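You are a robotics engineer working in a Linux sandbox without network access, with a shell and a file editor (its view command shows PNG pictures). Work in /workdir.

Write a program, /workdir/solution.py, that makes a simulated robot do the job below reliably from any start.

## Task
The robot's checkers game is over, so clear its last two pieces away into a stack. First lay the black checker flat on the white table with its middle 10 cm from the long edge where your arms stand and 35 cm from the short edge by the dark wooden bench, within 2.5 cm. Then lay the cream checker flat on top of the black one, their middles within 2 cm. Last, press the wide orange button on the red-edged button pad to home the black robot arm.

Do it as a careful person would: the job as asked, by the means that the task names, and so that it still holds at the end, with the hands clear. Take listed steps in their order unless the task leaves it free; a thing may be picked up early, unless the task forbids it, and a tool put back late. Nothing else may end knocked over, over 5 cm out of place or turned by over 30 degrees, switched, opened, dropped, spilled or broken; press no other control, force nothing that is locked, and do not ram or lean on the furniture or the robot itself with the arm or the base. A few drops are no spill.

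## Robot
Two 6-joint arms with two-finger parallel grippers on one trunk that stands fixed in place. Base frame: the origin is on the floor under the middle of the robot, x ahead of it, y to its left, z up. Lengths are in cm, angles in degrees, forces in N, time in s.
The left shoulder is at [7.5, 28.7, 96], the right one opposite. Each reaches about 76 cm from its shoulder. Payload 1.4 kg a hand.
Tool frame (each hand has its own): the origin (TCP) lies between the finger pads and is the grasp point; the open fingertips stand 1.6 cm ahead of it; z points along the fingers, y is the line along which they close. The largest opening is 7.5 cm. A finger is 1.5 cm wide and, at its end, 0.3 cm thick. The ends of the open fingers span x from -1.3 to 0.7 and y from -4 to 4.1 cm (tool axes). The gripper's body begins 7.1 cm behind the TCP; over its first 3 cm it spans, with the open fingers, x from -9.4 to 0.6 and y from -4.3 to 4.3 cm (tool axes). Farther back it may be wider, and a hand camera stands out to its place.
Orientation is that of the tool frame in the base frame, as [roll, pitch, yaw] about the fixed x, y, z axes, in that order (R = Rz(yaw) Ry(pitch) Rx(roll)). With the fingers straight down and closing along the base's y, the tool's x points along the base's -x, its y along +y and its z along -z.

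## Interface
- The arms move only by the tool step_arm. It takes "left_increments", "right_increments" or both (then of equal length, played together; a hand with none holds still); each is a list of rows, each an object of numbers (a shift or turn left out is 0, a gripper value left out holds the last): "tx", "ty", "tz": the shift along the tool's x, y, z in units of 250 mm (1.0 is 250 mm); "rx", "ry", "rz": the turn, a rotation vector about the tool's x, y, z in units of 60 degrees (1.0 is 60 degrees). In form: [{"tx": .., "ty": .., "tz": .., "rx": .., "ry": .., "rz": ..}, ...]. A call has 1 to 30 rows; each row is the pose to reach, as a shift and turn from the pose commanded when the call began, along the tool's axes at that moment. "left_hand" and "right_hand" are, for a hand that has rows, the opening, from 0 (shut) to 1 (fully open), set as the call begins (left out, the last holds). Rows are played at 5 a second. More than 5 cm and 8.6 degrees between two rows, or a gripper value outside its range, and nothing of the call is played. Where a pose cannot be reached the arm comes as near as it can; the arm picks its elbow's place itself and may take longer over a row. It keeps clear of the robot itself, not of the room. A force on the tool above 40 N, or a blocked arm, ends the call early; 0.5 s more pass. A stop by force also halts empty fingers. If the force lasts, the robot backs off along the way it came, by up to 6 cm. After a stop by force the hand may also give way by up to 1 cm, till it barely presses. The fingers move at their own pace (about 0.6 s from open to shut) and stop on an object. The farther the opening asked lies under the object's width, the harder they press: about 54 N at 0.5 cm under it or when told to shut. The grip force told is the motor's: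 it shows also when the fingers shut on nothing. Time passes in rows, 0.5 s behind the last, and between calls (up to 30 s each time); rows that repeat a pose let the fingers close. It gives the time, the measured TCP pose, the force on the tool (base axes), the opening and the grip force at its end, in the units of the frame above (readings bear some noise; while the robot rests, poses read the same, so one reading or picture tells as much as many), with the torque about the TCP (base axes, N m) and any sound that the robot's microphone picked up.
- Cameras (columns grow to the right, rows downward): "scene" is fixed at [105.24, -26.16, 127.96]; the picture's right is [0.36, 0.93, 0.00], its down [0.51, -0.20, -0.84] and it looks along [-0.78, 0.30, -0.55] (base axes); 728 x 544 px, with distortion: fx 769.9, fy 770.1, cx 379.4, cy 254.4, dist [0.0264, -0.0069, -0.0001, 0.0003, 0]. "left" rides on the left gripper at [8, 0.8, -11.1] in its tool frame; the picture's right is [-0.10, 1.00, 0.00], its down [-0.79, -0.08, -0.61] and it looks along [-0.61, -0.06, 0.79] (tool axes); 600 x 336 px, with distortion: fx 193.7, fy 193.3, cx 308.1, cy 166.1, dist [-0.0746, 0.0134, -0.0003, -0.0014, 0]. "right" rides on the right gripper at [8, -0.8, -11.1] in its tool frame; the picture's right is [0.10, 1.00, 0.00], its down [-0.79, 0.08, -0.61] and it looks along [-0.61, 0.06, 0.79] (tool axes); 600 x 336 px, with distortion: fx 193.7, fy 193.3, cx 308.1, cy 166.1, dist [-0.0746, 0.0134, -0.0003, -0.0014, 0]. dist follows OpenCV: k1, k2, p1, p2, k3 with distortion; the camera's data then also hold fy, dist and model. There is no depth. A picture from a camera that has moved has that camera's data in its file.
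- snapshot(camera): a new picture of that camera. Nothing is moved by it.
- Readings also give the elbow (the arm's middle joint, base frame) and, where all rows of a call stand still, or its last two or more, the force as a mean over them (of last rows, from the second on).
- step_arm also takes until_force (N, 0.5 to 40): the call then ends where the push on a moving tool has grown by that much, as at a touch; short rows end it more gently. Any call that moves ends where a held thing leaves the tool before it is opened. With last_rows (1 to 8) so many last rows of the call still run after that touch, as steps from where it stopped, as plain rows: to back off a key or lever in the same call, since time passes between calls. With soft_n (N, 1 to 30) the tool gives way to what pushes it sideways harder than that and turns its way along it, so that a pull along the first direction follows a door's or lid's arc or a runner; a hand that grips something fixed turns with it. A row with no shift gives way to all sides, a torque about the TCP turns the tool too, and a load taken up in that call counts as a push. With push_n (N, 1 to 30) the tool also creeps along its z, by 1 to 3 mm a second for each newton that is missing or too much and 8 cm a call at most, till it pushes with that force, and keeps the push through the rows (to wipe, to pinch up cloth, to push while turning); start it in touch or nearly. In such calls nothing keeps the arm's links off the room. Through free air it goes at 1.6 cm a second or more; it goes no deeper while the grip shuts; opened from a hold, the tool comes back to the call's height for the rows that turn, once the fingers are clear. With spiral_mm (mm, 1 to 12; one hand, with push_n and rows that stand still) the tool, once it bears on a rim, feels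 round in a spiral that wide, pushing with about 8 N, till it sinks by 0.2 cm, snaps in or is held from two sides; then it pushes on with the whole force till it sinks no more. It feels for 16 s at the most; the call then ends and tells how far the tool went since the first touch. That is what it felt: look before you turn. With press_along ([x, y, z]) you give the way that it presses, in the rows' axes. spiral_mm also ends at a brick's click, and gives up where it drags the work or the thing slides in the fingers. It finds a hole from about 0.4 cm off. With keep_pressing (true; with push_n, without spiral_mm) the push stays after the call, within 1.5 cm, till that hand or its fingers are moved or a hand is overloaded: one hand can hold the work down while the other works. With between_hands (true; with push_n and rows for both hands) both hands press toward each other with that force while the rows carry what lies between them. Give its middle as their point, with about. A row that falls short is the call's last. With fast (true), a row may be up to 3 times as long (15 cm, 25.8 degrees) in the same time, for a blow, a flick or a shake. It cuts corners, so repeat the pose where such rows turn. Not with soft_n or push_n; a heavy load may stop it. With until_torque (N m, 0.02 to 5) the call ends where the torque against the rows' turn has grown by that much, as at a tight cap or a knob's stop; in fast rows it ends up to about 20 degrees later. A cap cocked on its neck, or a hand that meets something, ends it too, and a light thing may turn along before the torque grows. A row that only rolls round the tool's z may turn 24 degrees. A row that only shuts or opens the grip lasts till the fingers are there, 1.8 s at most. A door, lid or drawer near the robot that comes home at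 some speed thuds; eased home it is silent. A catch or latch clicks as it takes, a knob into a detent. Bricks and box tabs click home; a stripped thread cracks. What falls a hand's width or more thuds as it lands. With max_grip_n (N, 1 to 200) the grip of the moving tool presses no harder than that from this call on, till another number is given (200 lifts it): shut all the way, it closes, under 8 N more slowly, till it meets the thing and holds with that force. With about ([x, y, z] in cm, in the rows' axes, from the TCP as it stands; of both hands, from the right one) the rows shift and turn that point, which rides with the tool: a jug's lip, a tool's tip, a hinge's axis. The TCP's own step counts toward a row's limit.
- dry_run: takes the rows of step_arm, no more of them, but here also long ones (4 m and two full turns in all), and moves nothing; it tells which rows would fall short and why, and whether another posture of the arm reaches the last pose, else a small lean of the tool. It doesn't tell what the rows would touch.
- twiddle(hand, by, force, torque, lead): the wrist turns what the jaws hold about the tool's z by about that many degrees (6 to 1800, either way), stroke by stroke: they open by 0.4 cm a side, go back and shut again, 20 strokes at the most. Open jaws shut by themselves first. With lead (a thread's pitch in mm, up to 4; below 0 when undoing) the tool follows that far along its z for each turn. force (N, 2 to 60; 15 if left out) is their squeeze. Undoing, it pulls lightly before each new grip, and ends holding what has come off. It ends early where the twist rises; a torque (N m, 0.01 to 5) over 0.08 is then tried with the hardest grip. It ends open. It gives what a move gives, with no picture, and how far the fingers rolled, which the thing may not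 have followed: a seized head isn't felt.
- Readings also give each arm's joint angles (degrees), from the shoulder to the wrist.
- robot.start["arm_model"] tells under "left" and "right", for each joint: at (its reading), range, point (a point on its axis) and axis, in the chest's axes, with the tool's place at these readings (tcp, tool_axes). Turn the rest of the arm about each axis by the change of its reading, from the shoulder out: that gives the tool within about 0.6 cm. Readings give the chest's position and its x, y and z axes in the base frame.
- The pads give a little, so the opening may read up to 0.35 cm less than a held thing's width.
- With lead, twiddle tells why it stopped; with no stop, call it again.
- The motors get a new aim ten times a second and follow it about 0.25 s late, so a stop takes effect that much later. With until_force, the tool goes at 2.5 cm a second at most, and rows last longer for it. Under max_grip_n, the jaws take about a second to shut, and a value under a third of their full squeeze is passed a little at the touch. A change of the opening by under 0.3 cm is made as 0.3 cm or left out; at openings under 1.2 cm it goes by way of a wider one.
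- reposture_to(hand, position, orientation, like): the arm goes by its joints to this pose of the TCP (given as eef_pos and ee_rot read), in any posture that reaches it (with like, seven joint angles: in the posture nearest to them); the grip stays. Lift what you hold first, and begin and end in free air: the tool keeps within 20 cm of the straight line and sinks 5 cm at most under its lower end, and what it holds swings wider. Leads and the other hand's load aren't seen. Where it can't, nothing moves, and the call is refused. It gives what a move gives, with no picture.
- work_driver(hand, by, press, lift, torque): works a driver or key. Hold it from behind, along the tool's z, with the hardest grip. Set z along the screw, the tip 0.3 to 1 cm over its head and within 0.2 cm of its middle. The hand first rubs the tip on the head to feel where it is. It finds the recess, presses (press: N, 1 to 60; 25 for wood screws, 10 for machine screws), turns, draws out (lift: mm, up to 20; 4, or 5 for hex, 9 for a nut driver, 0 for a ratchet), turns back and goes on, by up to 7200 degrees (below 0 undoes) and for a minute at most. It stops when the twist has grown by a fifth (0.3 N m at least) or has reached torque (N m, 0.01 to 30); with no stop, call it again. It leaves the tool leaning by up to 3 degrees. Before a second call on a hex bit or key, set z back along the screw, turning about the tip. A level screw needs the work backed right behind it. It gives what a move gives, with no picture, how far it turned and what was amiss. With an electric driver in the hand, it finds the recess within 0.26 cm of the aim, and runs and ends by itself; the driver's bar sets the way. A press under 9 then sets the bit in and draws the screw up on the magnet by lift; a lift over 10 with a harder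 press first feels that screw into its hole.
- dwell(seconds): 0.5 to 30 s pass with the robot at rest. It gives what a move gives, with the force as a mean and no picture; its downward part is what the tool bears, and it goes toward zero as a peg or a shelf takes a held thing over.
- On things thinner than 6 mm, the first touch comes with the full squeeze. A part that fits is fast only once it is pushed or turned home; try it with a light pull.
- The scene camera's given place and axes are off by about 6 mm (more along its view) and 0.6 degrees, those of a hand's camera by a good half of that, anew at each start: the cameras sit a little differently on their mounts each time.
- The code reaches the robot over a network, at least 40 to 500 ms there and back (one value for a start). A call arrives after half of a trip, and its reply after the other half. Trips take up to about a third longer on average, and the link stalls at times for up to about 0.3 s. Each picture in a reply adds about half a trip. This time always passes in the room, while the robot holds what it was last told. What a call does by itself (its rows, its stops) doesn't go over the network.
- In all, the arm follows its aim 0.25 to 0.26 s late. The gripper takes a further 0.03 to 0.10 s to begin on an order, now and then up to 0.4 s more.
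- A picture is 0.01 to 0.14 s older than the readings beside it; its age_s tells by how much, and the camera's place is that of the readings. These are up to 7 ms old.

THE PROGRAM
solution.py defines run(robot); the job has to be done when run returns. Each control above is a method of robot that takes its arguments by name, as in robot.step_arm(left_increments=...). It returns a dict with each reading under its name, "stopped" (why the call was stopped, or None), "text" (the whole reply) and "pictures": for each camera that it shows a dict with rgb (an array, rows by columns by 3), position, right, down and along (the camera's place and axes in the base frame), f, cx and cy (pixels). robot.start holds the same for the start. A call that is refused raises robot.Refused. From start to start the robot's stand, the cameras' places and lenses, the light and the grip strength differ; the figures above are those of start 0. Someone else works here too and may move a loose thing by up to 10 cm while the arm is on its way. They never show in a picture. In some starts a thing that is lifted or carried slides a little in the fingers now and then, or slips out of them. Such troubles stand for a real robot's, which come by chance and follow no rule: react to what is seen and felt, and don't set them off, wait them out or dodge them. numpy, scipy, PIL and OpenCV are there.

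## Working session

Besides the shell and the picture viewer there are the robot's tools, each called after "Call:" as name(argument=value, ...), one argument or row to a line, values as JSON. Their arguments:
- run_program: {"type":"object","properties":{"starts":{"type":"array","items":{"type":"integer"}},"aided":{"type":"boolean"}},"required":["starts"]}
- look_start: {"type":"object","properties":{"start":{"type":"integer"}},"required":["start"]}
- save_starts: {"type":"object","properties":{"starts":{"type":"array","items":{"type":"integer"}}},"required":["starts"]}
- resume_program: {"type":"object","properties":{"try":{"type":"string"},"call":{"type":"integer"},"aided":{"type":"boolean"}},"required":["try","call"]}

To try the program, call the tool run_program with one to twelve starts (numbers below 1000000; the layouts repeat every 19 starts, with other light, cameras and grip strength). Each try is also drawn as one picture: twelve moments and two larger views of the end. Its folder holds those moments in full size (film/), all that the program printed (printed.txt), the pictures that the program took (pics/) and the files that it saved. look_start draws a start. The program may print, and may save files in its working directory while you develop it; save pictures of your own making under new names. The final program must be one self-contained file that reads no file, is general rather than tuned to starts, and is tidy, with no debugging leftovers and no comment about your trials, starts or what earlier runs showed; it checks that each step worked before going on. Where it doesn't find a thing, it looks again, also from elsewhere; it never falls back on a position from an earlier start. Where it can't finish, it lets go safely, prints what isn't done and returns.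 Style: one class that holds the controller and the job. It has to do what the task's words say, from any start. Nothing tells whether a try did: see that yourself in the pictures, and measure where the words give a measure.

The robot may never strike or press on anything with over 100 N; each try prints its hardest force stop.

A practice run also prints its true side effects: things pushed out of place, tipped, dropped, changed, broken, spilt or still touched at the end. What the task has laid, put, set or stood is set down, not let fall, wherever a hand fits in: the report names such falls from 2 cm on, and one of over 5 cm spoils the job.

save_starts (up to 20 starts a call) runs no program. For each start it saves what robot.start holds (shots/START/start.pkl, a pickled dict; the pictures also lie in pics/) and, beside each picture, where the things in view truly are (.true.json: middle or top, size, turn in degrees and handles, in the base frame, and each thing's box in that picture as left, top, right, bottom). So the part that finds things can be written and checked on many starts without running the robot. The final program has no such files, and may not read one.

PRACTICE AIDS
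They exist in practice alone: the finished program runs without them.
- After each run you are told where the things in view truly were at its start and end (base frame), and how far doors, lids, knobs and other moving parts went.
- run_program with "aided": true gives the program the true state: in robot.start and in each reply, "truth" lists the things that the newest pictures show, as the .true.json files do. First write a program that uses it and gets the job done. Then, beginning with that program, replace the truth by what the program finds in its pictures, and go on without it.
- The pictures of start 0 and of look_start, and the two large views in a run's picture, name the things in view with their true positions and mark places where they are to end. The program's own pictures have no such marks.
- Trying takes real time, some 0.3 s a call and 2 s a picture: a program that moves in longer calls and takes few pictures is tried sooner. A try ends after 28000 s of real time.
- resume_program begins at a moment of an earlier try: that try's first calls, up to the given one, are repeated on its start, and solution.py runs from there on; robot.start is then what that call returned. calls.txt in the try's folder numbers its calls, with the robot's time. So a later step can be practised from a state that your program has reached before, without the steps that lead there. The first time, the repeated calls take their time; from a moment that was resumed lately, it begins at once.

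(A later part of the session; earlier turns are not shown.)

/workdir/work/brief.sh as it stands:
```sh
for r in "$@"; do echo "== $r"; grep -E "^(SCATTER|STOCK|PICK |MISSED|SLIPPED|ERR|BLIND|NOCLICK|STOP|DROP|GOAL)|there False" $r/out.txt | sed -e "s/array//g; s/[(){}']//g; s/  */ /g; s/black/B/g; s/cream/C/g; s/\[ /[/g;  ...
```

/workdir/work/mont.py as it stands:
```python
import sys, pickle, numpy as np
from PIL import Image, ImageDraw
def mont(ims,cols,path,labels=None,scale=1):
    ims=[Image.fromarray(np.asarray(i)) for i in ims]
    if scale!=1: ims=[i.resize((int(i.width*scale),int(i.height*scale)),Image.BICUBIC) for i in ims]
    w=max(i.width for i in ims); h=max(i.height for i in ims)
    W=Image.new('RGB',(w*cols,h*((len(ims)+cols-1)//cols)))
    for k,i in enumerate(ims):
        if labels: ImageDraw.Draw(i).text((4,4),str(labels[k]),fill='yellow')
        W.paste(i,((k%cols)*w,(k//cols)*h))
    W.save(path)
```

Call:
run_program(
  starts=[111,112,113,114,115],
  aided=true,
)

```text
start 111: the program ran to its end; ended at 157 s after 123 calls; force stops 0; side effects: none; picture: runs/014_start111/film.png
truly, at the start (base frame, cm): checker middle [60.1, 8.2, 76.1], turned 0.0 degrees; checker middle [57.3, 13.7, 76.1], turned 0.0 degrees; home button middle [57.5, -16.5, 76.8], slid to -0.0 (shut 0.0, open 0.2); checkers board middle [60.7, 4.0, 75.0], turned 0.0 degrees; shoulder minus button middle [60.6, -14.9, 76.8], slid to -0.0 (shut 0.0, open 0.2); elbow minus button middle [60.6, -18.1, 76.8], slid to -0.0 (shut 0.0, open 0.2); down button middle [60.6, -21.3, 76.8], slid to -0.0 (shut 0.0, open 0.2); shoulder plus button middle [63.3, -14.9, 76.8], slid to -0.0 (shut 0.0, open 0.2); go button middle [60.6, -24.9, 76.8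], slid to -0.0 (shut 0.0, open 0.2); elbow plus button middle [63.3, -18.1, 76.8], slid to -0.0 (shut 0.0, open 0.2)
truly, at the end (base frame, cm): checker middle [60.3, 24.8, 74.3], turned 18.0 degrees; checker middle [60.0, 24.7, 74.8], turned 72.0 degrees; home button middle [57.5, -16.5, 76.8], slid to -0.0 (shut 0.0, open 0.2); game clock rocker middle [60.5, -48.7, 80.0], turned to -5.0 degrees (shut -5.0, open 5.0); go button middle [60.6, -24.9, 76.8], slid to -0.0 (shut 0.0, open 0.2); down button middle [60.6, -21.3, 76.8], slid to -0.0 (shut 0.0, open 0.2); save button middle [63.3, -24.9, 76.8], slid to -0.0 (shut 0.0, open 0.2); elbow minus button middle [60.6, -18.1, 76.8], slid to -0.0 (shut 0.0, open 0.2); game clock middle [63.4, -49.1, 76.6], turned 82.0 degrees; up button middle [63.3, -21.3, 76.8], slid to -0.0 (shut 0.0, open 0.2); shoulder minus button middle [60.6, -14.9, 76.8], slid to -0.0 (shut 0.0, open 0.2); button pad middle [65.5, -20.0, 75.3], turned -90.0 degrees; elbow plus button middle [63.3, -18.1, 76.8], slid to -0.0 (shut 0.0, open 0.2); button pad power switch middle [67.3, -25.6, 77.0], slid to 1.2 (shut 0.0, open 1.2); game clock power switch middle [67.7, -43.2, 76.2], slid to 1.2 (shut 0.0, open 1.2); shoulder plus button middle [63.3, -14.9, 76.8], slid to -0.0 (shut 0.0, open 0.2)
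truly, parts that move: home button slides from 0 (shut) to 2 (open) mm: -0 at the start, -0 to 2.5 on the way, -0 at the end; shoulder minus button slides from 0 (shut) to 2 (open) mm: -0 at the start, -0 to -0 on the way, -0 at the end; elbow minus button slides from 0 (shut) to 2 (open) mm: -0 at the start, -0 to -0 on the way, -0 at the end; down button slides from 0 (shut) to 2 (open) mm: -0 at the start, -0 to -0 on the way, -0 at the end; shoulder plus button slides from 0 (shut) to 2 (open) mm: -0 at the start, -0 to -0 on the way, -0 at the end; go button slides from 0 (shut) to 2 (open) mm: -0 at the start, -0 to -0 on the way, -0 at the end; elbow plus button slides from 0 (shut) to 2 (open) mm: -0 at the start, -0 to -0 on the way, -0 at the end; game clock rocker turns from -5 (shut) to 5 (open) degrees: -5 at the start, -5 to -5 on the way, -5 at the end
The job is done.

start 112: the program ran to its end; ended at 204 s after 147 calls; force stops 0; side effects: none; picture: runs/014_start112/film.png
truly, at the start (base frame, cm): checker middle [50.1, -1.8, 76.1], turned 0.0 degrees; white table top [80.3, -14.0, 74.0], turned 0.0 degrees; checker middle [47.3, 3.7, 76.1], turned 0.0 degrees; home button middle [47.5, -26.5, 76.8], slid to -0.0 (shut 0.0, open 0.2); shoulder minus button middle [50.6, -24.9, 76.8], slid to -0.0 (shut 0.0, open 0.2); elbow minus button middle [50.6, -28.1, 76.8], slid to -0.0 (shut 0.0, open 0.2); shoulder plus button middle [53.3, -24.9, 76.8], slid to -0.0 (shut 0.0, open 0.2); down button middle [50.6, -31.3, 76.8], slid to -0.0 (shut 0.0, open 0.2); elbow plus button middle [53.3, -28.1, 76.8], slid to -0.0 (shut 0.0, open 0.2); checkers board middle [50.7, -6.0, 75.0], turned 0.0 degrees; up button middle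 [53.3, -31.3, 76.8], slid to -0.0 (shut 0.0, open 0.2); go button middle [50.6, -34.9, 76.8], slid to -0.0 (shut 0.0, open 0.2); button pad middle [55.5, -30.0, 75.3], turned -90.0 degrees; save button middle [53.3, -34.9, 76.8], slid to -0.0 (shut 0.0, open 0.2); button pad power switch middle [57.3, -35.6, 77.0], slid to 1.2 (shut 0.0, open 1.2); checkers board folding half middle [63.4, -6.0, 75.4], turned to 0.0 degrees (shut 180.0, open 0.0)
truly, at the end (base frame, cm): checker middle [50.1, 15.4, 74.3], turned 25.0 degrees; white table top [80.3, -14.0, 74.0], turned 0.0 degrees; checker middle [50.3, 15.4, 74.8], turned 11.0 degrees; home button middle [47.5, -26.5, 76.8], slid to -0.0 (shut 0.0, open 0.2); go button middle [50.6, -34.9, 76.8], slid to -0.0 (shut 0.0, open 0.2); down button middle [50.6, -31.3, 76.8], slid to -0.0 (shut 0.0, open 0.2); elbow minus button middle [50.6, -28.1, 76.8], slid to -0.0 (shut 0.0, open 0.2); shoulder minus button middle [50.6, -24.9, 76.8], slid to -0.0 (shut 0.0, open 0.2); save button middle [53.3, -34.9, 76.8], slid to -0.0 (shut 0.0, open 0.2); up button middle [53.3, -31.3, 76.8], slid to -0.0 (shut 0.0, open 0.2); elbow plus button middle [53.3, -28.1, 76.8], slid to -0.0 (shut 0.0, open 0.2); button pad middle [55.5, -30.0, 75.3], turned -90.0 degrees; shoulder plus button middle [53.3, -24.9, 76.8], slid to -0.0 (shut 0.0, open 0.2); button pad power switch middle [57.3, -35.6, 77.0], slid to 1.2 (shut 0.0, open 1.2); game clock rocker middle [50.5, -58.7, 80.0], turned to -5.0 degrees (shut -5.0, open 5.0); game clock middle [53.4, -59.1, 76.6], turned 82.0 degrees
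truly, parts that move: home button slides from 0 (shut) to 2 (open) mm: -0 at the start, -0 to 2.5 on the way, -0 at the end; shoulder minus button slides from 0 (shut) to 2 (open) mm: -0 at the start, -0 to -0 on the way, -0 at the end; elbow minus button slides from 0 (shut) to 2 (open) mm: -0 at the start, -0 to -0 on the way, -0 at the end; shoulder plus button slides from 0 (shut) to 2 (open) mm: -0 at the start, -0 to -0 on the way, -0 at the end; down button slides from 0 (shut) to 2 (open) mm: -0 at the start, -0 to -0 on the way, -0 at the end; elbow plus button slides from 0 (shut) to 2 (open) mm: -0 at the start, -0 to -0 on the way, -0 at the end; up button slides from 0 (shut) to 2 (open) mm: -0 at the start, -0 to -0 on the way, -0 at the end; go button slides from 0 (shut) to 2 (open) mm: -0 at the start, -0 to -0 on the way, -0 at the end
The job is done.

start 113: the program ran to its end; ended at 144 s after 118 calls; force stops 0; side effects: none; picture: runs/014_start113/film.png
truly, at the start (base frame, cm): checker middle [60.1, -6.8, 76.1], turned 0.0 degrees; white table top [90.3, -19.0, 74.0], turned 0.0 degrees; checker middle [57.3, -1.3, 76.1], turned 0.0 degrees; home button middle [57.5, -31.5, 76.8], slid to -0.0 (shut 0.0, open 0.2); shoulder minus button middle [60.6, -29.9, 76.8], slid to -0.0 (shut 0.0, open 0.2); elbow minus button middle [60.6, -33.1, 76.8], slid to -0.0 (shut 0.0, open 0.2); checkers board middle [60.7, -11.0, 75.0], turned 0.0 degrees; down button middle [60.6, -36.3, 76.8], slid to -0.0 (shut 0.0, open 0.2); shoulder plus button middle [63.3, -29.9, 76.8], slid to -0.0 (shut 0.0, open 0.2); elbow plus button middle [63.3, -33.1, 76.8], slid to -0.0 (shut 0.0, open 0.2); go button middle [60.6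, -39.9, 76.8], slid to -0.0 (shut 0.0, open 0.2); up button middle [63.3, -36.3, 76.8], slid to -0.0 (shut 0.0, open 0.2); button pad middle [65.5, -35.0, 75.3], turned -90.0 degrees; save button middle [63.3, -39.9, 76.8], slid to -0.0 (shut 0.0, open 0.2)
truly, at the end (base frame, cm): checker middle [60.3, 10.3, 74.3], turned 14.0 degrees; white table top [90.3, -19.0, 74.0], turned 0.0 degrees; checker middle [60.1, 10.2, 74.8], turned 11.0 degrees; home button middle [57.5, -31.5, 76.8], slid to -0.0 (shut 0.0, open 0.2); down button middle [60.6, -36.3, 76.8], slid to -0.0 (shut 0.0, open 0.2); elbow minus button middle [60.6, -33.1, 76.8], slid to -0.0 (shut 0.0, open 0.2); go button middle [60.6, -39.9, 76.8], slid to -0.0 (shut 0.0, open 0.2); shoulder minus button middle [60.6, -29.9, 76.8], slid to -0.0 (shut 0.0, open 0.2); up button middle [63.3, -36.3, 76.8], slid to -0.0 (shut 0.0, open 0.2); elbow plus button middle [63.3, -33.1, 76.8], slid to -0.0 (shut 0.0, open 0.2); save button middle [63.3, -39.9, 76.8], slid to -0.0 (shut 0.0, open 0.2); shoulder plus button middle [63.3, -29.9, 76.8], slid to -0.0 (shut 0.0, open 0.2); button pad middle [65.5, -35.0, 75.3], turned -90.0 degrees; button pad power switch middle [67.3, -40.6, 77.0], slid to 1.2 (shut 0.0, open 1.2); checkers board middle [60.7, -10.9, 75.0], turned 0.0 degrees; game clock rocker middle [60.5, -63.7, 80.0], turned to -5.0 degrees (shut -5.0, open 5.0)
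truly, parts that move: home button slides from 0 (shut) to 2 (open) mm: -0 at the start, -0 to 2.5 on the way, -0 at the end; shoulder minus button slides from 0 (shut) to 2 (open) mm: -0 at the start, -0 to -0 on the way, -0 at the end; elbow minus button slides from 0 (shut) to 2 (open) mm: -0 at the start, -0 to -0 on the way, -0 at the end; down button slides from 0 (shut) to 2 (open) mm: -0 at the start, -0 to -0 on the way, -0 at the end; shoulder plus button slides from 0 (shut) to 2 (open) mm: -0 at the start, -0 to -0 on the way, -0 at the end; elbow plus button slides from 0 (shut) to 2 (open) mm: -0 at the start, -0 to -0 on the way, -0 at the end; go button slides from 0 (shut) to 2 (open) mm: -0 at the start, -0 to -0 on the way, -0 at the end; up button slides from 0 (shut) to 2 (open) mm: -0 at the start, -0 to -0 on the way, -0 at the end
The job is done.

start 114: the program ran to its end; ended at 512 s after 392 calls; force stops 0; side effects: none; picture: runs/014_start114/film.png
truly, at the start (base frame, cm): checker middle [60.1, -1.8, 76.1], turned 0.0 degrees; white table top [90.3, -14.0, 74.0], turned 0.0 degrees; checker middle [57.3, 3.7, 76.1], turned 0.0 degrees; home button middle [57.5, -26.5, 76.8], slid to -0.0 (shut 0.0, open 0.2); shoulder minus button middle [60.6, -24.9, 76.8], slid to -0.0 (shut 0.0, open 0.2); elbow minus button middle [60.6, -28.1, 76.8], slid to -0.0 (shut 0.0, open 0.2); down button middle [60.6, -31.3, 76.8], slid to -0.0 (shut 0.0, open 0.2); shoulder plus button middle [63.3, -24.9, 76.8], slid to -0.0 (shut 0.0, open 0.2); go button middle [60.6, -34.9, 76.8], slid to -0.0 (shut 0.0, open 0.2); elbow plus button middle [63.3, -28.1, 76.8], slid to -0.0 (shut 0.0, open 0.2); up button middle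 [63.3, -31.3, 76.8], slid to -0.0 (shut 0.0, open 0.2); button pad middle [65.5, -30.0, 75.3], turned -90.0 degrees; save button middle [63.3, -34.9, 76.8], slid to -0.0 (shut 0.0, open 0.2); checkers board middle [60.7, -6.0, 75.0], turned 0.0 degrees; button pad power switch middle [67.3, -35.6, 77.0], slid to 1.2 (shut 0.0, open 1.2); checkers board folding half middle [73.4, -6.0, 75.4], turned to 0.0 degrees (shut 180.0, open 0.0)
truly, at the end (base frame, cm): checker middle [60.0, 15.4, 74.3], turned -139.0 degrees; white table top [90.3, -14.0, 74.0], turned 0.0 degrees; checker middle [59.9, 15.3, 74.8], turned 46.0 degrees; home button middle [57.5, -26.5, 76.8], slid to -0.0 (shut 0.0, open 0.2); go button middle [60.6, -34.9, 76.8], slid to -0.0 (shut 0.0, open 0.2); down button middle [60.6, -31.3, 76.8], slid to -0.0 (shut 0.0, open 0.2); elbow minus button middle [60.6, -28.1, 76.8], slid to -0.0 (shut 0.0, open 0.2); shoulder minus button middle [60.6, -24.9, 76.8], slid to -0.0 (shut 0.0, open 0.2); save button middle [63.3, -34.9, 76.8], slid to -0.0 (shut 0.0, open 0.2); up button middle [63.3, -31.3, 76.8], slid to -0.0 (shut 0.0, open 0.2); elbow plus button middle [63.3, -28.1, 76.8], slid to -0.0 (shut 0.0, open 0.2); button pad middle [65.5, -30.0, 75.3], turned -90.0 degrees; shoulder plus button middle [63.3, -24.9, 76.8], slid to -0.0 (shut 0.0, open 0.2); button pad power switch middle [67.3, -35.6, 77.0], slid to 1.2 (shut 0.0, open 1.2); game clock rocker middle [60.5, -58.7, 80.0], turned to -5.0 degrees (shut -5.0, open 5.0); game clock middle [63.4, -59.1, 76.6], turned 82.0 degrees
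truly, parts that move: home button slides from 0 (shut) to 2 (open) mm: -0 at the start, -0 to 2.5 on the way, -0 at the end; shoulder minus button slides from 0 (shut) to 2 (open) mm: -0 at the start, -0 to -0 on the way, -0 at the end; elbow minus button slides from 0 (shut) to 2 (open) mm: -0 at the start, -0 to -0 on the way, -0 at the end; down button slides from 0 (shut) to 2 (open) mm: -0 at the start, -0 to -0 on the way, -0 at the end; shoulder plus button slides from 0 (shut) to 2 (open) mm: -0 at the start, -0 to -0 on the way, -0 at the end; go button slides from 0 (shut) to 2 (open) mm: -0 at the start, -0 to -0 on the way, -0 at the end; elbow plus button slides from 0 (shut) to 2 (open) mm: -0 at the start, -0 to -0 on the way, -0 at the end; up button slides from 0 (shut) to 2 (open) mm: -0 at the start, -0 to -0 on the way, -0 at the end
The job is done.

start 115: the program ran to its end; ended at 143 s after 86 calls; force stops 0; side effects: none; picture: runs/014_start115/film.png
truly, at the start (base frame, cm): checker middle [50.1, 13.2, 76.1], turned 0.0 degrees; white table top [80.3, 1.0, 74.0], turned 0.0 degrees; checker middle [47.3, 18.7, 76.1], turned 0.0 degrees; home button middle [47.5, -11.5, 76.8], slid to -0.0 (shut 0.0, open 0.2); shoulder minus button middle [50.6, -9.9, 76.8], slid to -0.0 (shut 0.0, open 0.2); elbow minus button middle [50.6, -13.1, 76.8], slid to -0.0 (shut 0.0, open 0.2); down button middle [50.6, -16.3, 76.8], slid to -0.0 (shut 0.0, open 0.2); shoulder plus button middle [53.3, -9.9, 76.8], slid to -0.0 (shut 0.0, open 0.2); elbow plus button middle [53.3, -13.1, 76.8], slid to -0.0 (shut 0.0, open 0.2); go button middle [50.6, -19.9, 76.8], slid to -0.0 (shut 0.0, open 0.2); up button middle [53.3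, -16.3, 76.8], slid to -0.0 (shut 0.0, open 0.2); button pad middle [55.5, -15.0, 75.3], turned -90.0 degrees; checkers board middle [50.7, 9.0, 75.0], turned 0.0 degrees; save button middle [53.3, -19.9, 76.8], slid to -0.0 (shut 0.0, open 0.2); button pad power switch middle [57.3, -20.6, 77.0], slid to 1.2 (shut 0.0, open 1.2); checkers board folding half middle [63.4, 9.0, 75.4], turned to 0.0 degrees (shut 180.0, open 0.0)
truly, at the end (base frame, cm): 
truly, parts that move: home button slides from 0 (shut) to 2 (open) mm: -0 at the start, -0 to -0 on the way, -0 at the end; shoulder minus button slides from 0 (shut) to 2 (open) mm: -0 at the start, -0 to -0 on the way, -0 at the end; elbow minus button slides from 0 (shut) to 2 (open) mm: -0 at the start, -0 to -0 on the way, -0 at the end; down button slides from 0 (shut) to 2 (open) mm: -0 at the start, -0 to -0 on the way, -0 at the end; shoulder plus button slides from 0 (shut) to 2 (open) mm: -0 at the start, -0 to -0 on the way, -0 at the end; elbow plus button slides from 0 (shut) to 2 (open) mm: -0 at the start, -0 to -0 on the way, -0 at the end; go button slides from 0 (shut) to 2 (open) mm: -0 at the start, -0 to -0 on the way, -0 at the end; up button slides from 0 (shut) to 2 (open) mm: -0 at the start, -0 to -0 on the way, -0 at the end
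Stopped: a checker is not to be seen
Not done: lay the cream checker on it; press the home button
```

```bash
cd /workdir && bash work/brief.sh runs/014_*; cat work/t20.py; grep -v nudge runs/014_start115/out.txt | cut -c1-200 | tail -40
```

```text
== runs/014_start111
GOAL [-6.97 21.19 -1.52]|STOCK C: [-9.64, 9.65, 0.28], B: [-6.92, 4.15, 0.28]|PICK left B 0 31 0|DROP B [-6.98 12.59] [-6.9 4.2 0.3]t0 [-9.7 9.7 0.3]t0|STOCK C: [-9.68, 9.65, 0.28], B: [-7.52, 11.92, 0.48]|PICK left B 0 25 0|STOCK C: [-9.45, 9.48, 0.28], B: [-6.85, 21.11, -1.52]|PICK left C 0 23 0|DROP C [-9.14 12.67] [-6.8 21.1 -1.5]t0 [-9.7 9.7 0.3]t0|STOCK C: [-8.93, 14.97, -1.52], B: [-6.33, 21.11, -1.52]|PICK left C -60 27 0| there False [-8.68 14.63 -1.52]|MISSED 3.6 None [-8.77 14.82 -0.35]|STOCK C: [-8.84, 14.74, -1.52], B: [-6.33, 21.09, -1.52]|PICK left C -60 28 0.12| there False [-8.68 14.75 -1.52]|STOCK C: [-6.58, 21.07, -0.97], B: [-6.33, 21.09, -1.52]|STOCK C: [-6.71, 21.01, -0.97], B: [-6.12, 21.3, -1.52]
== runs/014_start112
GOAL [-6.95 21.55 -1.52]|STOCK C: [-9.51, 9.67, 0.28], B: [-6.84, 4.17, 0.28]|PICK left B 0 23 0|DROP B [-6.98 11.73] [-6.9 4.2 0.3]t0 [-9.7 9.7 0.3]t0|STOCK C: [-9.53, 9.69, 0.28], B: [-7.27, 10.64, 0.28]|PICK left B 15 15 0|STOP stopped in row 4 left hand: the held thing left the tool; the commanded pose is now t|SLIPPED 0.0 [-7.52 14.38 2.63]|STOCK C: [-9.61, 9.69, 0.28], B: [-8.71, 11.96, 0.48]|PICK left B -30 15 0.12|STOCK C: [-9.05, 8.78, 0.28], B: [-6.81, 21.53, -1.52]|PICK left C 0 15 0|DROP C [-8.57 12.53] |STOCK C: [-8.64, 17.57, -1.52], B: [-6.83, 21.45, -1.52]|PICK left C 0 15 0|STOCK C: [-6.72, 21.45, -0.97], B: [-6.87, 21.45, -1.52]|STOCK C: [-6.7, 21.45, -0.97], B: [-6.87, 21.45, -1.52]
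== runs/014_start113
GOAL [-7.27 21.27 -1.52]|STOCK C: [-9.74, 9.48, 0.28], B: [-6.94, 4.08, 0.28]|PICK left B 0 45 0|DROP B [-7.08 12.45] [-6.9 4.2 0.3]t0 [-9.7 9.7 0.3]t0|STOCK C: [-9.72, 9.46, 0.28], B: [-7.31, 11.87, 0.48]|PICK left B 0 38 0|STOCK C: [-9.47, 9.38, 0.28], B: [-7.02, 21.29, -1.52]|PICK left C 0 37 0|DROP C [-8.91 12.18] [-6.8 21.3 -1.5]t0 [-9.7 9.7 0.3]t0|STOCK C: [-9.44, 12.07, 0.48], B: [-7., 21.37, -1.52]|PICK left C 0 34 0|STOCK C: [-7.19, 21.1, -0.97], B: [-7.17, 21.2, -1.52]|STOCK C: [-7.09, 21.09, -0.97], B: [-7.17, 21.13, -1.52]
== runs/014_start114
GOAL [-6.95 21.7 -1.52]|STOCK C: [-9.52, 9.71, 0.28], B: [-6.8, 4.17, 0.28]|PICK left B 0 40 0|DROP B [-6.82 10.86] [-6.9 4.2 0.3]t0 [-9.7 9.7 0.3]t0|STOCK C: [-9.59, 9.74, 0.28], B: [-6.91, 10.83, 0.28]|PICK left B 0 34 0|MISSED 0.0 None [-6.57 10.75 0.59]|STOCK C: [-9.48, 9.72, 0.28], B: [-7.54, 10.87, 0.28]|PICK left B 15 34 0.12|STOP stopped in row 11 left hand: the held thing left the tool; the commanded pose is now |SLIPPED 0.0 [-6.86 21.66 2.65]|STOCK C: [-9.52, 9.64, 0.28], B: [-9.72, 22.41, -1.52]|PICK left B 0 25 -0.15|STOCK C: [-9.48, 9.64, 0.28], B: [-6.57, 21.64, -1.52]|PICK left C 0 31 0|MISSED 0.0 None [-9.12 9.4 0.24]|STOCK C: [-9.8, 9.47, 0.28], B: [-6.07, 21.51, -1.52]|PICK left C 0 29 0|MISSED 0.0 None [-9.56 9.39 0.27]|STOCK C: [-10.52, 9.18, 0.28], B: [-6.01, 21.22, -1.52]|PICK left C 0 27 0.12|DROP C [-9.62 11.69] [-6.5 20.99 -1.5 ]t0 [-10.9 9.09 0.3 ]t0|STOCK C: [-9.93, 10.46, 0.28], B: [-6.03, 21.22, -1.52]|PICK left C 0 27 -0.15|MISSED 0.0 None [-9.69 10.53 0.41]|STOCK C: [-10.44, 10.58, 0.28], B: [-6.01, 20.97, -1.52]|PICK left C 0 26 0.24|MISSED 0.0 None [-10.15 10.33 0.57]|STOCK C: [-10.56, 10.62, 0.28], B: [-5.28, 20.68, -1.52]|PICK left B 0 26 0.24|STOCK C: [-10.68, 10.47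, 0.28], B: [-7.21, 21.42, -1.52]|PICK left C 0 24 0|STOCK C: [-6.45, 21.03, -0.97], B: [-5.99, 21.25, -1.52]|STOCK C: [-7.37, 21.04, -0.97], B: [-5.99, 21.25, -1.52]|STOCK C: [-7.37, 21.05, -0.97], B: [-5.99, 21.25, -1.52]|PICK left C 0 22 0| there False [-7.57 21. -1.52]|STOCK C: [-10.49, 27.52, -1.52], B: [-7.55, 20.96, -1.52]|PICK left B 0 25 0| there False [-7.51 20.96 -1.52]|MISSED 3.64 None [-7.57 20.79 -0.33]|STOCK C: [-10.53, 27.52, -1.52], B: [-9.45, 14.33, -1.52]|PICK left B -60 37 0|STOCK C: [-10.53, 27.52, -1.52], B: [-5.68, 21.09, -1.52]|PICK left C 0 25 0|STOCK C: [-5.82, 21.03, -0.97], B: [-5.72, 21.13, -1.52]|STOCK C: [-5.72, 20.88, -0.97], B: [-5.72, 21.13, -1.52]
== runs/014_start115
GOAL [-7.12 21.49 -1.52]|STOCK C: [-9.67, 9.65, 0.28], B: [-6.86, 4.1, 0.28]|PICK left B 0 15 0|DROP B [-7.14 13.29] [-6.9 4.2 0.3]t0 [-9.7 9.7 0.3]t0|STOCK C: [-9.74, 9.67, 0.28], B: [-7.43, 18.23, -1.52]|PICK left B 0 15 0|STOCK C: [-9.61, 9.63, 0.28], B: [-7.35, 21.34, -1.52]|PICK left C 0 15 0|DROP C [-8.91 13.92] 
import pickle,sys,numpy as np
sys.path.insert(0,'work')
from mont import mont
log=pickle.load(open(sys.argv[1]+'/log.pkl','rb'))
ids=[int(a) for a in sys.argv[2:]]
ims=[];lab=[]
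for i in ids:
    r=log[i][1]; c=list(r['pictures'])[0]; p=r['pictures'][c]
    ims.append(p['rgb']); lab.append(f'{i} {c} {r["tag"]}')
    print(i,c,np.round(p['position'],1),np.round(p['along'],2),p.get('age_s'),r.get(c+'_eef_pos'),r.get(c+'_ee_rot'))
mont(ims,3,'/tmp/m.png',lab,0.85)
PICK left black 0 15 0
  [28] look left 241 [-0.32  0.29  0.85] [ 0.14 -0.5   1.44] [-7.3 18.2 -1.5]t180 [-9.7  9.7  0.3]t0 
  there True [-7.35 18.31 -1.52]
  [30] look left 205 [-0.32  0.37  0.75] [-0.01 -0.59  1.5 ] [-7.3 18.2 -1.5]t180 [-9.7  9.7  0.3]t0 
  there True [-7.39 18.27 -1.52]
   rest [-7.49 18.24 -1.42] 3.6 0.0
  [37] look left 203 [-0.36  0.45  0.71] [-0.02 -0.56  1.61] [-7.3 18.2 -1.5]t180 [-9.7  9.7  0.3]t0 
   rest [-7.51 18.32 -1.46] 2.0 16.6
PICKED 2.0 [-0.13  0.    0.06] [-7.62 18.27  2.9 ]
CARRIED 2.0 [-7.27 21.29  2.94]
  [41] look left 300 [-0.31  0.26  0.77] [-0.1  -0.52  1.38] [-7.1 21.   2.9]t180 [-9.7  9.7  0.3]t0 
   rest [-7.46 21.25 -1.38] 2.0 16.2
   rest [-7.46 21.22 -1.39] 3.6 0.1
  [48] look left 273 [-0.35  0.43  0.78] [ 0.02 -0.52  1.71]  
  [50] look left 298 [-0.34  0.25  0.78] [ 0.04 -0.47  1.42]  
STOCK {'cream': array([-9.61,  9.63,  0.28]), 'black': array([-7.35, 21.34, -1.52])}
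PICK left cream 0 15 0
  [52] look left 195 [-0.21  0.46  0.65] [ 0.03 -0.7   1.83]  
  there True [-9.57  9.63  0.28]
  [54] look left 106 [-0.15  0.51  0.68] [-0.01 -0.67  1.78]  
  there True [-9.65  9.63  0.28]
   rest [-9.82  9.78  0.34] 3.6 0.2
  [61] look left 103 [-0.21  0.46  0.66] [ 0.01 -0.65  1.7 ]  
   rest [-9.93  9.73  0.36] 2.0 16.7
PICKED 2.0 [-0.29  0.    0.09] [-9.8   9.68  3.03]
CARRIED 2.0 [-9.16 13.9   2.94]
   rest [-9.26 13.83  2.89] 2.59 0.1
   rest [-9.26 13.88  2.91] 0.0 10.6
DROP cream [-8.91 13.92] 
   rest [-9.28 13.81  2.9 ] 3.6 0.0
  [69] look left 256 [-0.31  0.13  0.66] [ 0.02 -0.66  2.23]  
  [71] look left 305 [-0.51 -0.01  0.82] [ 0.11 -0.55  2.08]  
  [73] look left 290 [-0.58 -0.03  0.82] [-0.01 -0.54  1.9 ]  
  [75] look left 261 [-0.29  0.19  0.71] [ 0.03 -0.6   2.25]  
  [77] look left 293 [-0.35  0.07  0.68] [-0.14 -0.38  1.84]  
  [78] look scene - [ 0.15  0.1  -0.01] [-0.08  0.11 -0.  ]  ('BOARD', array([57.  ,  9.38, 76.2 ]), np.float64(-0.048139928979924876))
  [80] look left 271 [-0.43  0.11  0.78] [-0.04 -0.67  1.57]  
  [82] look left - [-0.43  0.11  0.78] [-0.04 -0.67  1.57]  
  [84] look left 287 [-0.14  0.47  0.63] [-0.01 -0.33  1.71]  
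  [85] look scene - [ 0.15  0.1  -0.01] [-0.08  0.11 -0.  ]  
```

View /workdir/runs/014_start115/film.png

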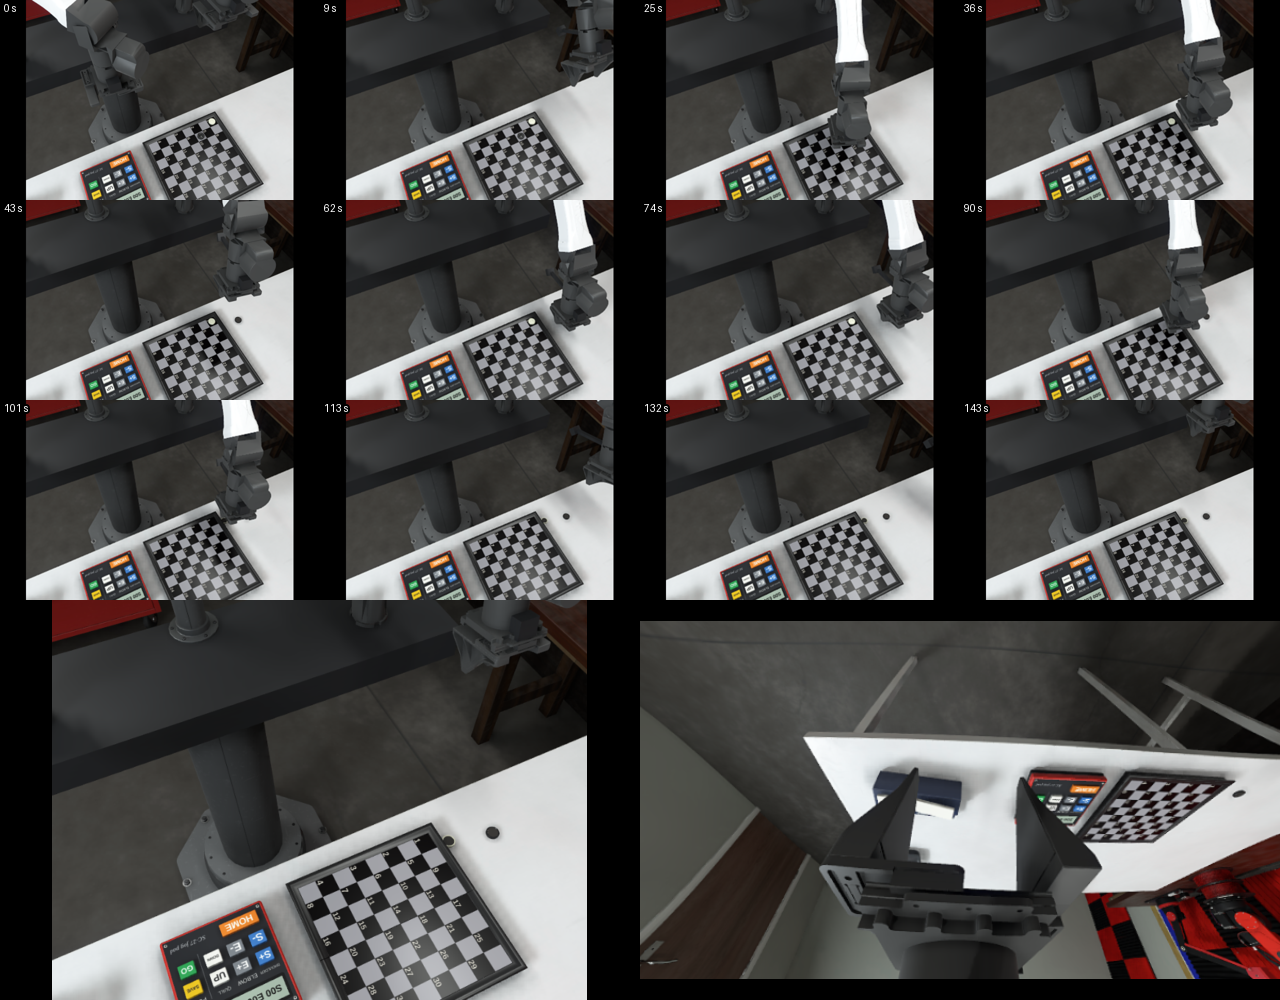

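```bash
cd /workdir && python work/t20.py runs/014_start115 69 71 73 75 77 80 && cat work/t24.py; cat work/t23.py
```

```text
69 left [33.9 26.  96.8] [ 0.76 -0.21 -0.62] 0.107 None None
71 left [35.7 31.5 94.8] [ 0.78 -0.08 -0.62] 0.091 None None
73 left [35.8 37.7 94.7] [ 0.78  0.08 -0.61] 0.114 None None
75 left [36.4 25.5 94.7] [ 0.75 -0.24 -0.62] 0.109 None None
77 left [44.5 31.4 94.9] [ 0.78 -0.08 -0.61] 0.116 None None
80 left [29.6 31.4 94.8] [ 0.79 -0.08 -0.61] 0.121 None None
import sys; sys.path.insert(0,'work')
from t23 import *
ims=[];lab=[]
for spec in sys.argv[1:]:
    run,colour,first=spec.split(':'); n=0
    for v in views('runs/'+run):
        if v.i>=int(first) and n<10:
            n+=1; t=v.truth[colour]
            b=best(v,colour,t+grid(.5,.25).reshape(-1,3))
            ims.append(crop(v,t,26,3)); lab.append(f'{run[-3:]}.{v.i} {v.cam[0]} '+(f'{b[0]:.2f}' if b else '-'))
    print(run,t-v.board.centre,v.tilt)
    while n<10: ims.append(ims[-1]*0); lab.append(''); n+=1
mont(ims,10,'/tmp/m.png',lab)
import pickle,sys,glob,os,numpy as np
sys.path.insert(0,'work')
import main
from main import *
from mont import mont
from multiprocessing import Pool
np.set_printoptions(precision=2,suppress=True,linewidth=200)
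def views(run):
    log=pickle.load(open(run+'/log.pkl','rb')); tb=None; last=None
    for i,(tag,r) in enumerate(log):
        t=r.get('truth') or []
        b=[x for x in t if x['name']=='checkers board']
        if b: tb=np.r_[b[0]['centre'][:2],75.8]+turn(b[0]['yaw'])@[6.3,0,0]; yaw=b[0]['yaw']
        cs=[np.r_[x['centre'],x['tilt']] for x in t if x['name']=='checker']
        if last is None and len(cs)==2: last=sorted(cs,key=lambda c:c[1])
        elif last and len(cs)==2:
            d=lambda a,b:np.linalg.norm((a-b)[:3])
            if min(d(cs[0],last[0]),d(cs[1],last[1]))+.01*(d(cs[0],last[0])+d(cs[1],last[1]))>min(d(cs[1],last[0]),d(cs[0],last[1]))+.01*(d(cs[1],last[0])+d(cs[0],last[1])): cs=cs[::-1]
            if apart(cs[0][:3],cs[1][:3])<1.5: cs=sorted(cs,key=lambda c:c[2])
            last=cs
        elif last and len(cs)==1:
            k=int(np.linalg.norm((cs[0]-last[1])[:3])<np.linalg.norm((cs[0]-last[0])[:3])); last[k]=cs[0]
        if tag!='snap' or 'posed' not in r or r['posed'][2] is None or tb is None or not last: continue
        if not r.get('fitted',False) and run<'runs/012': 
            if '011_start103' in run and i>85: continue
        c=list(r['pictures'])[0]
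        place,axes,(bc,ba),free=r['posed']
        v=make_view(r['pictures'][c]); v.free=free.astype(np.float32); v.place=place; v.axes=axes; v.fitted=r.get('fitted',True)
        v.i=i; v.cam=c; v.tag=r['tag']; v.board=SimpleNamespace(centre=bc,axes=ba); v.run=run
        R=turn(rotvec(ba)[2]-yaw) if abs(rotvec(ba)[2]-yaw)>1.5 else np.eye(3)
        v.truth={k:bc+R@(p[:3]-tb) for k,p in zip(('black','cream'),last)}; v.tilt={k:p[3] for k,p in zip(('black','cream'),last)}
        yield v
def crop(v,p,r=20,s=4):
    x,y=np.round(project(v,p)).astype(int)
    im=np.pad(v.rgb,((r,r),(r,r),(0,0)))
    x=np.clip(x,0,v.rgb.shape[1]-1);y=np.clip(y,0,v.rgb.shape[0]-1)
    return cv2.resize(im[y:y+2*r,x:x+2*r].astype(np.uint8),None,fx=s,fy=s,interpolation=cv2.INTER_CUBIC)
def best(v,colour,spots):
    distance=np.linalg.norm(spots-v.place,axis=-1)
    clear=np.concatenate([in_sight(v,project(v,p[None]))[0] for p in np.array_split(spots,len(spots)//20000+1)])&(distance<v.focal[0]/4)&(v.place[2]-spots[...,2]>0.2*distance)&(np.abs(board_distance(v.board,spots)-BOARD_HALF-0.2)>0.6)
    spots=spots[clear]
    if not len(spots): return None
    s=np.concatenate([checker_scores(v,v.board,colour,p,16) for p in np.array_split(spots,len(spots)//3000+1)])
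    spots=spots[s.argmax()]+grid(.4,.04).reshape(-1,3); s=checker_scores(v,v.board,colour,spots,40)
    return s.max(),spots[s.argmax()]
def one(run):
    out=[]
    for v in views(run):
        stock='take_stock' in v.tag or v.tag.startswith('views')
        for colour in COL:
            t=v.truth[colour]; o=v.truth['black' if colour=='cream' else 'cream']
            h=t[2]-floor_under(v.board,t); on=board_distance(v.board,t)<12.5
            covered=colour=='black' and apart(t,o)<1.5
            held='pick' in v.tag and 'still' not in v.tag
            if h<1.0 and v.tilt[colour]==0 and not covered and not held and not v.tag.startswith('bring'):
                b=best(v,colour,t+grid(.5,.25).reshape(-1,3))
                if b and b[0]!=0: out.append(dict(kind='true',colour=colour,on='board' if on else 'stack' if h>.6 else 'table',score=b[0],err=apart(b[1],t),cam=v.cam,id=f'{run[5:8]}.{run[14:]}.{v.i}',im=crop(v,t),dist=np.linalg.norm(t-v.place),fitted=v.fitted))
            if stock and v.fitted:
                sp=lying_at(v.board,v.board.centre+[-5,8,0]+grid(26,.4).reshape(-1,3)); sp=sp[apart(sp,t)>1.8]
                onb=board_distance(v.board,sp)<12.5
                for name,m in (('board',onb),('table',~onb)):
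                    b=best(v,colour,sp[m])
                    if b: out.append(dict(kind='false',colour=colour,on=name,score=b[0],err=apart(b[1],o),cam=v.cam,id=f'{run[5:8]}.{run[14:]}.{v.i}',im=crop(v,b[1]),at=b[1]-v.board.centre))
    return out
if __name__=='__main__':
    COL=sys.argv[1].split(','); runs=[r for g in sys.argv[2:] for r in sorted(glob.glob('runs/'+g)) if os.path.getsize(r+'/out.txt')>1000]
    with Pool(2) as P: res=sum(P.map(one,runs,1),[])
    ims=[];lab=[]
    for colour in COL:
        for on in ('board','table','stack'):
            for kind in ('true','false'):
                rs=sorted([r for r in res if (r['colour'],r['on'],r['kind'])==(colour,on,kind)],key=lambda r:r['score']*(1 if kind=='true' else -1))
                if not rs: continue
                sc=np.array([r['score'] for r in rs])
                print(colour,on,kind,len(rs),'worst',sc[:8],'p10/25/50',sc[[len(sc)//10,len(sc)//4,len(sc)//2]],'err p90 %.2f'%np.percentile([r['err'] for r in rs],90) if kind=='true' else [tuple(r['at'][:2].round().astype(int).tolist()) for r in rs[:6]])
                for r in (rs+[rs[-1]]*10)[:10]: ims.append(r['im']); lab.append(f"{r['id']} {r['score']:.2f}")
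    mont(ims,10,'/tmp/m.png',lab)
```

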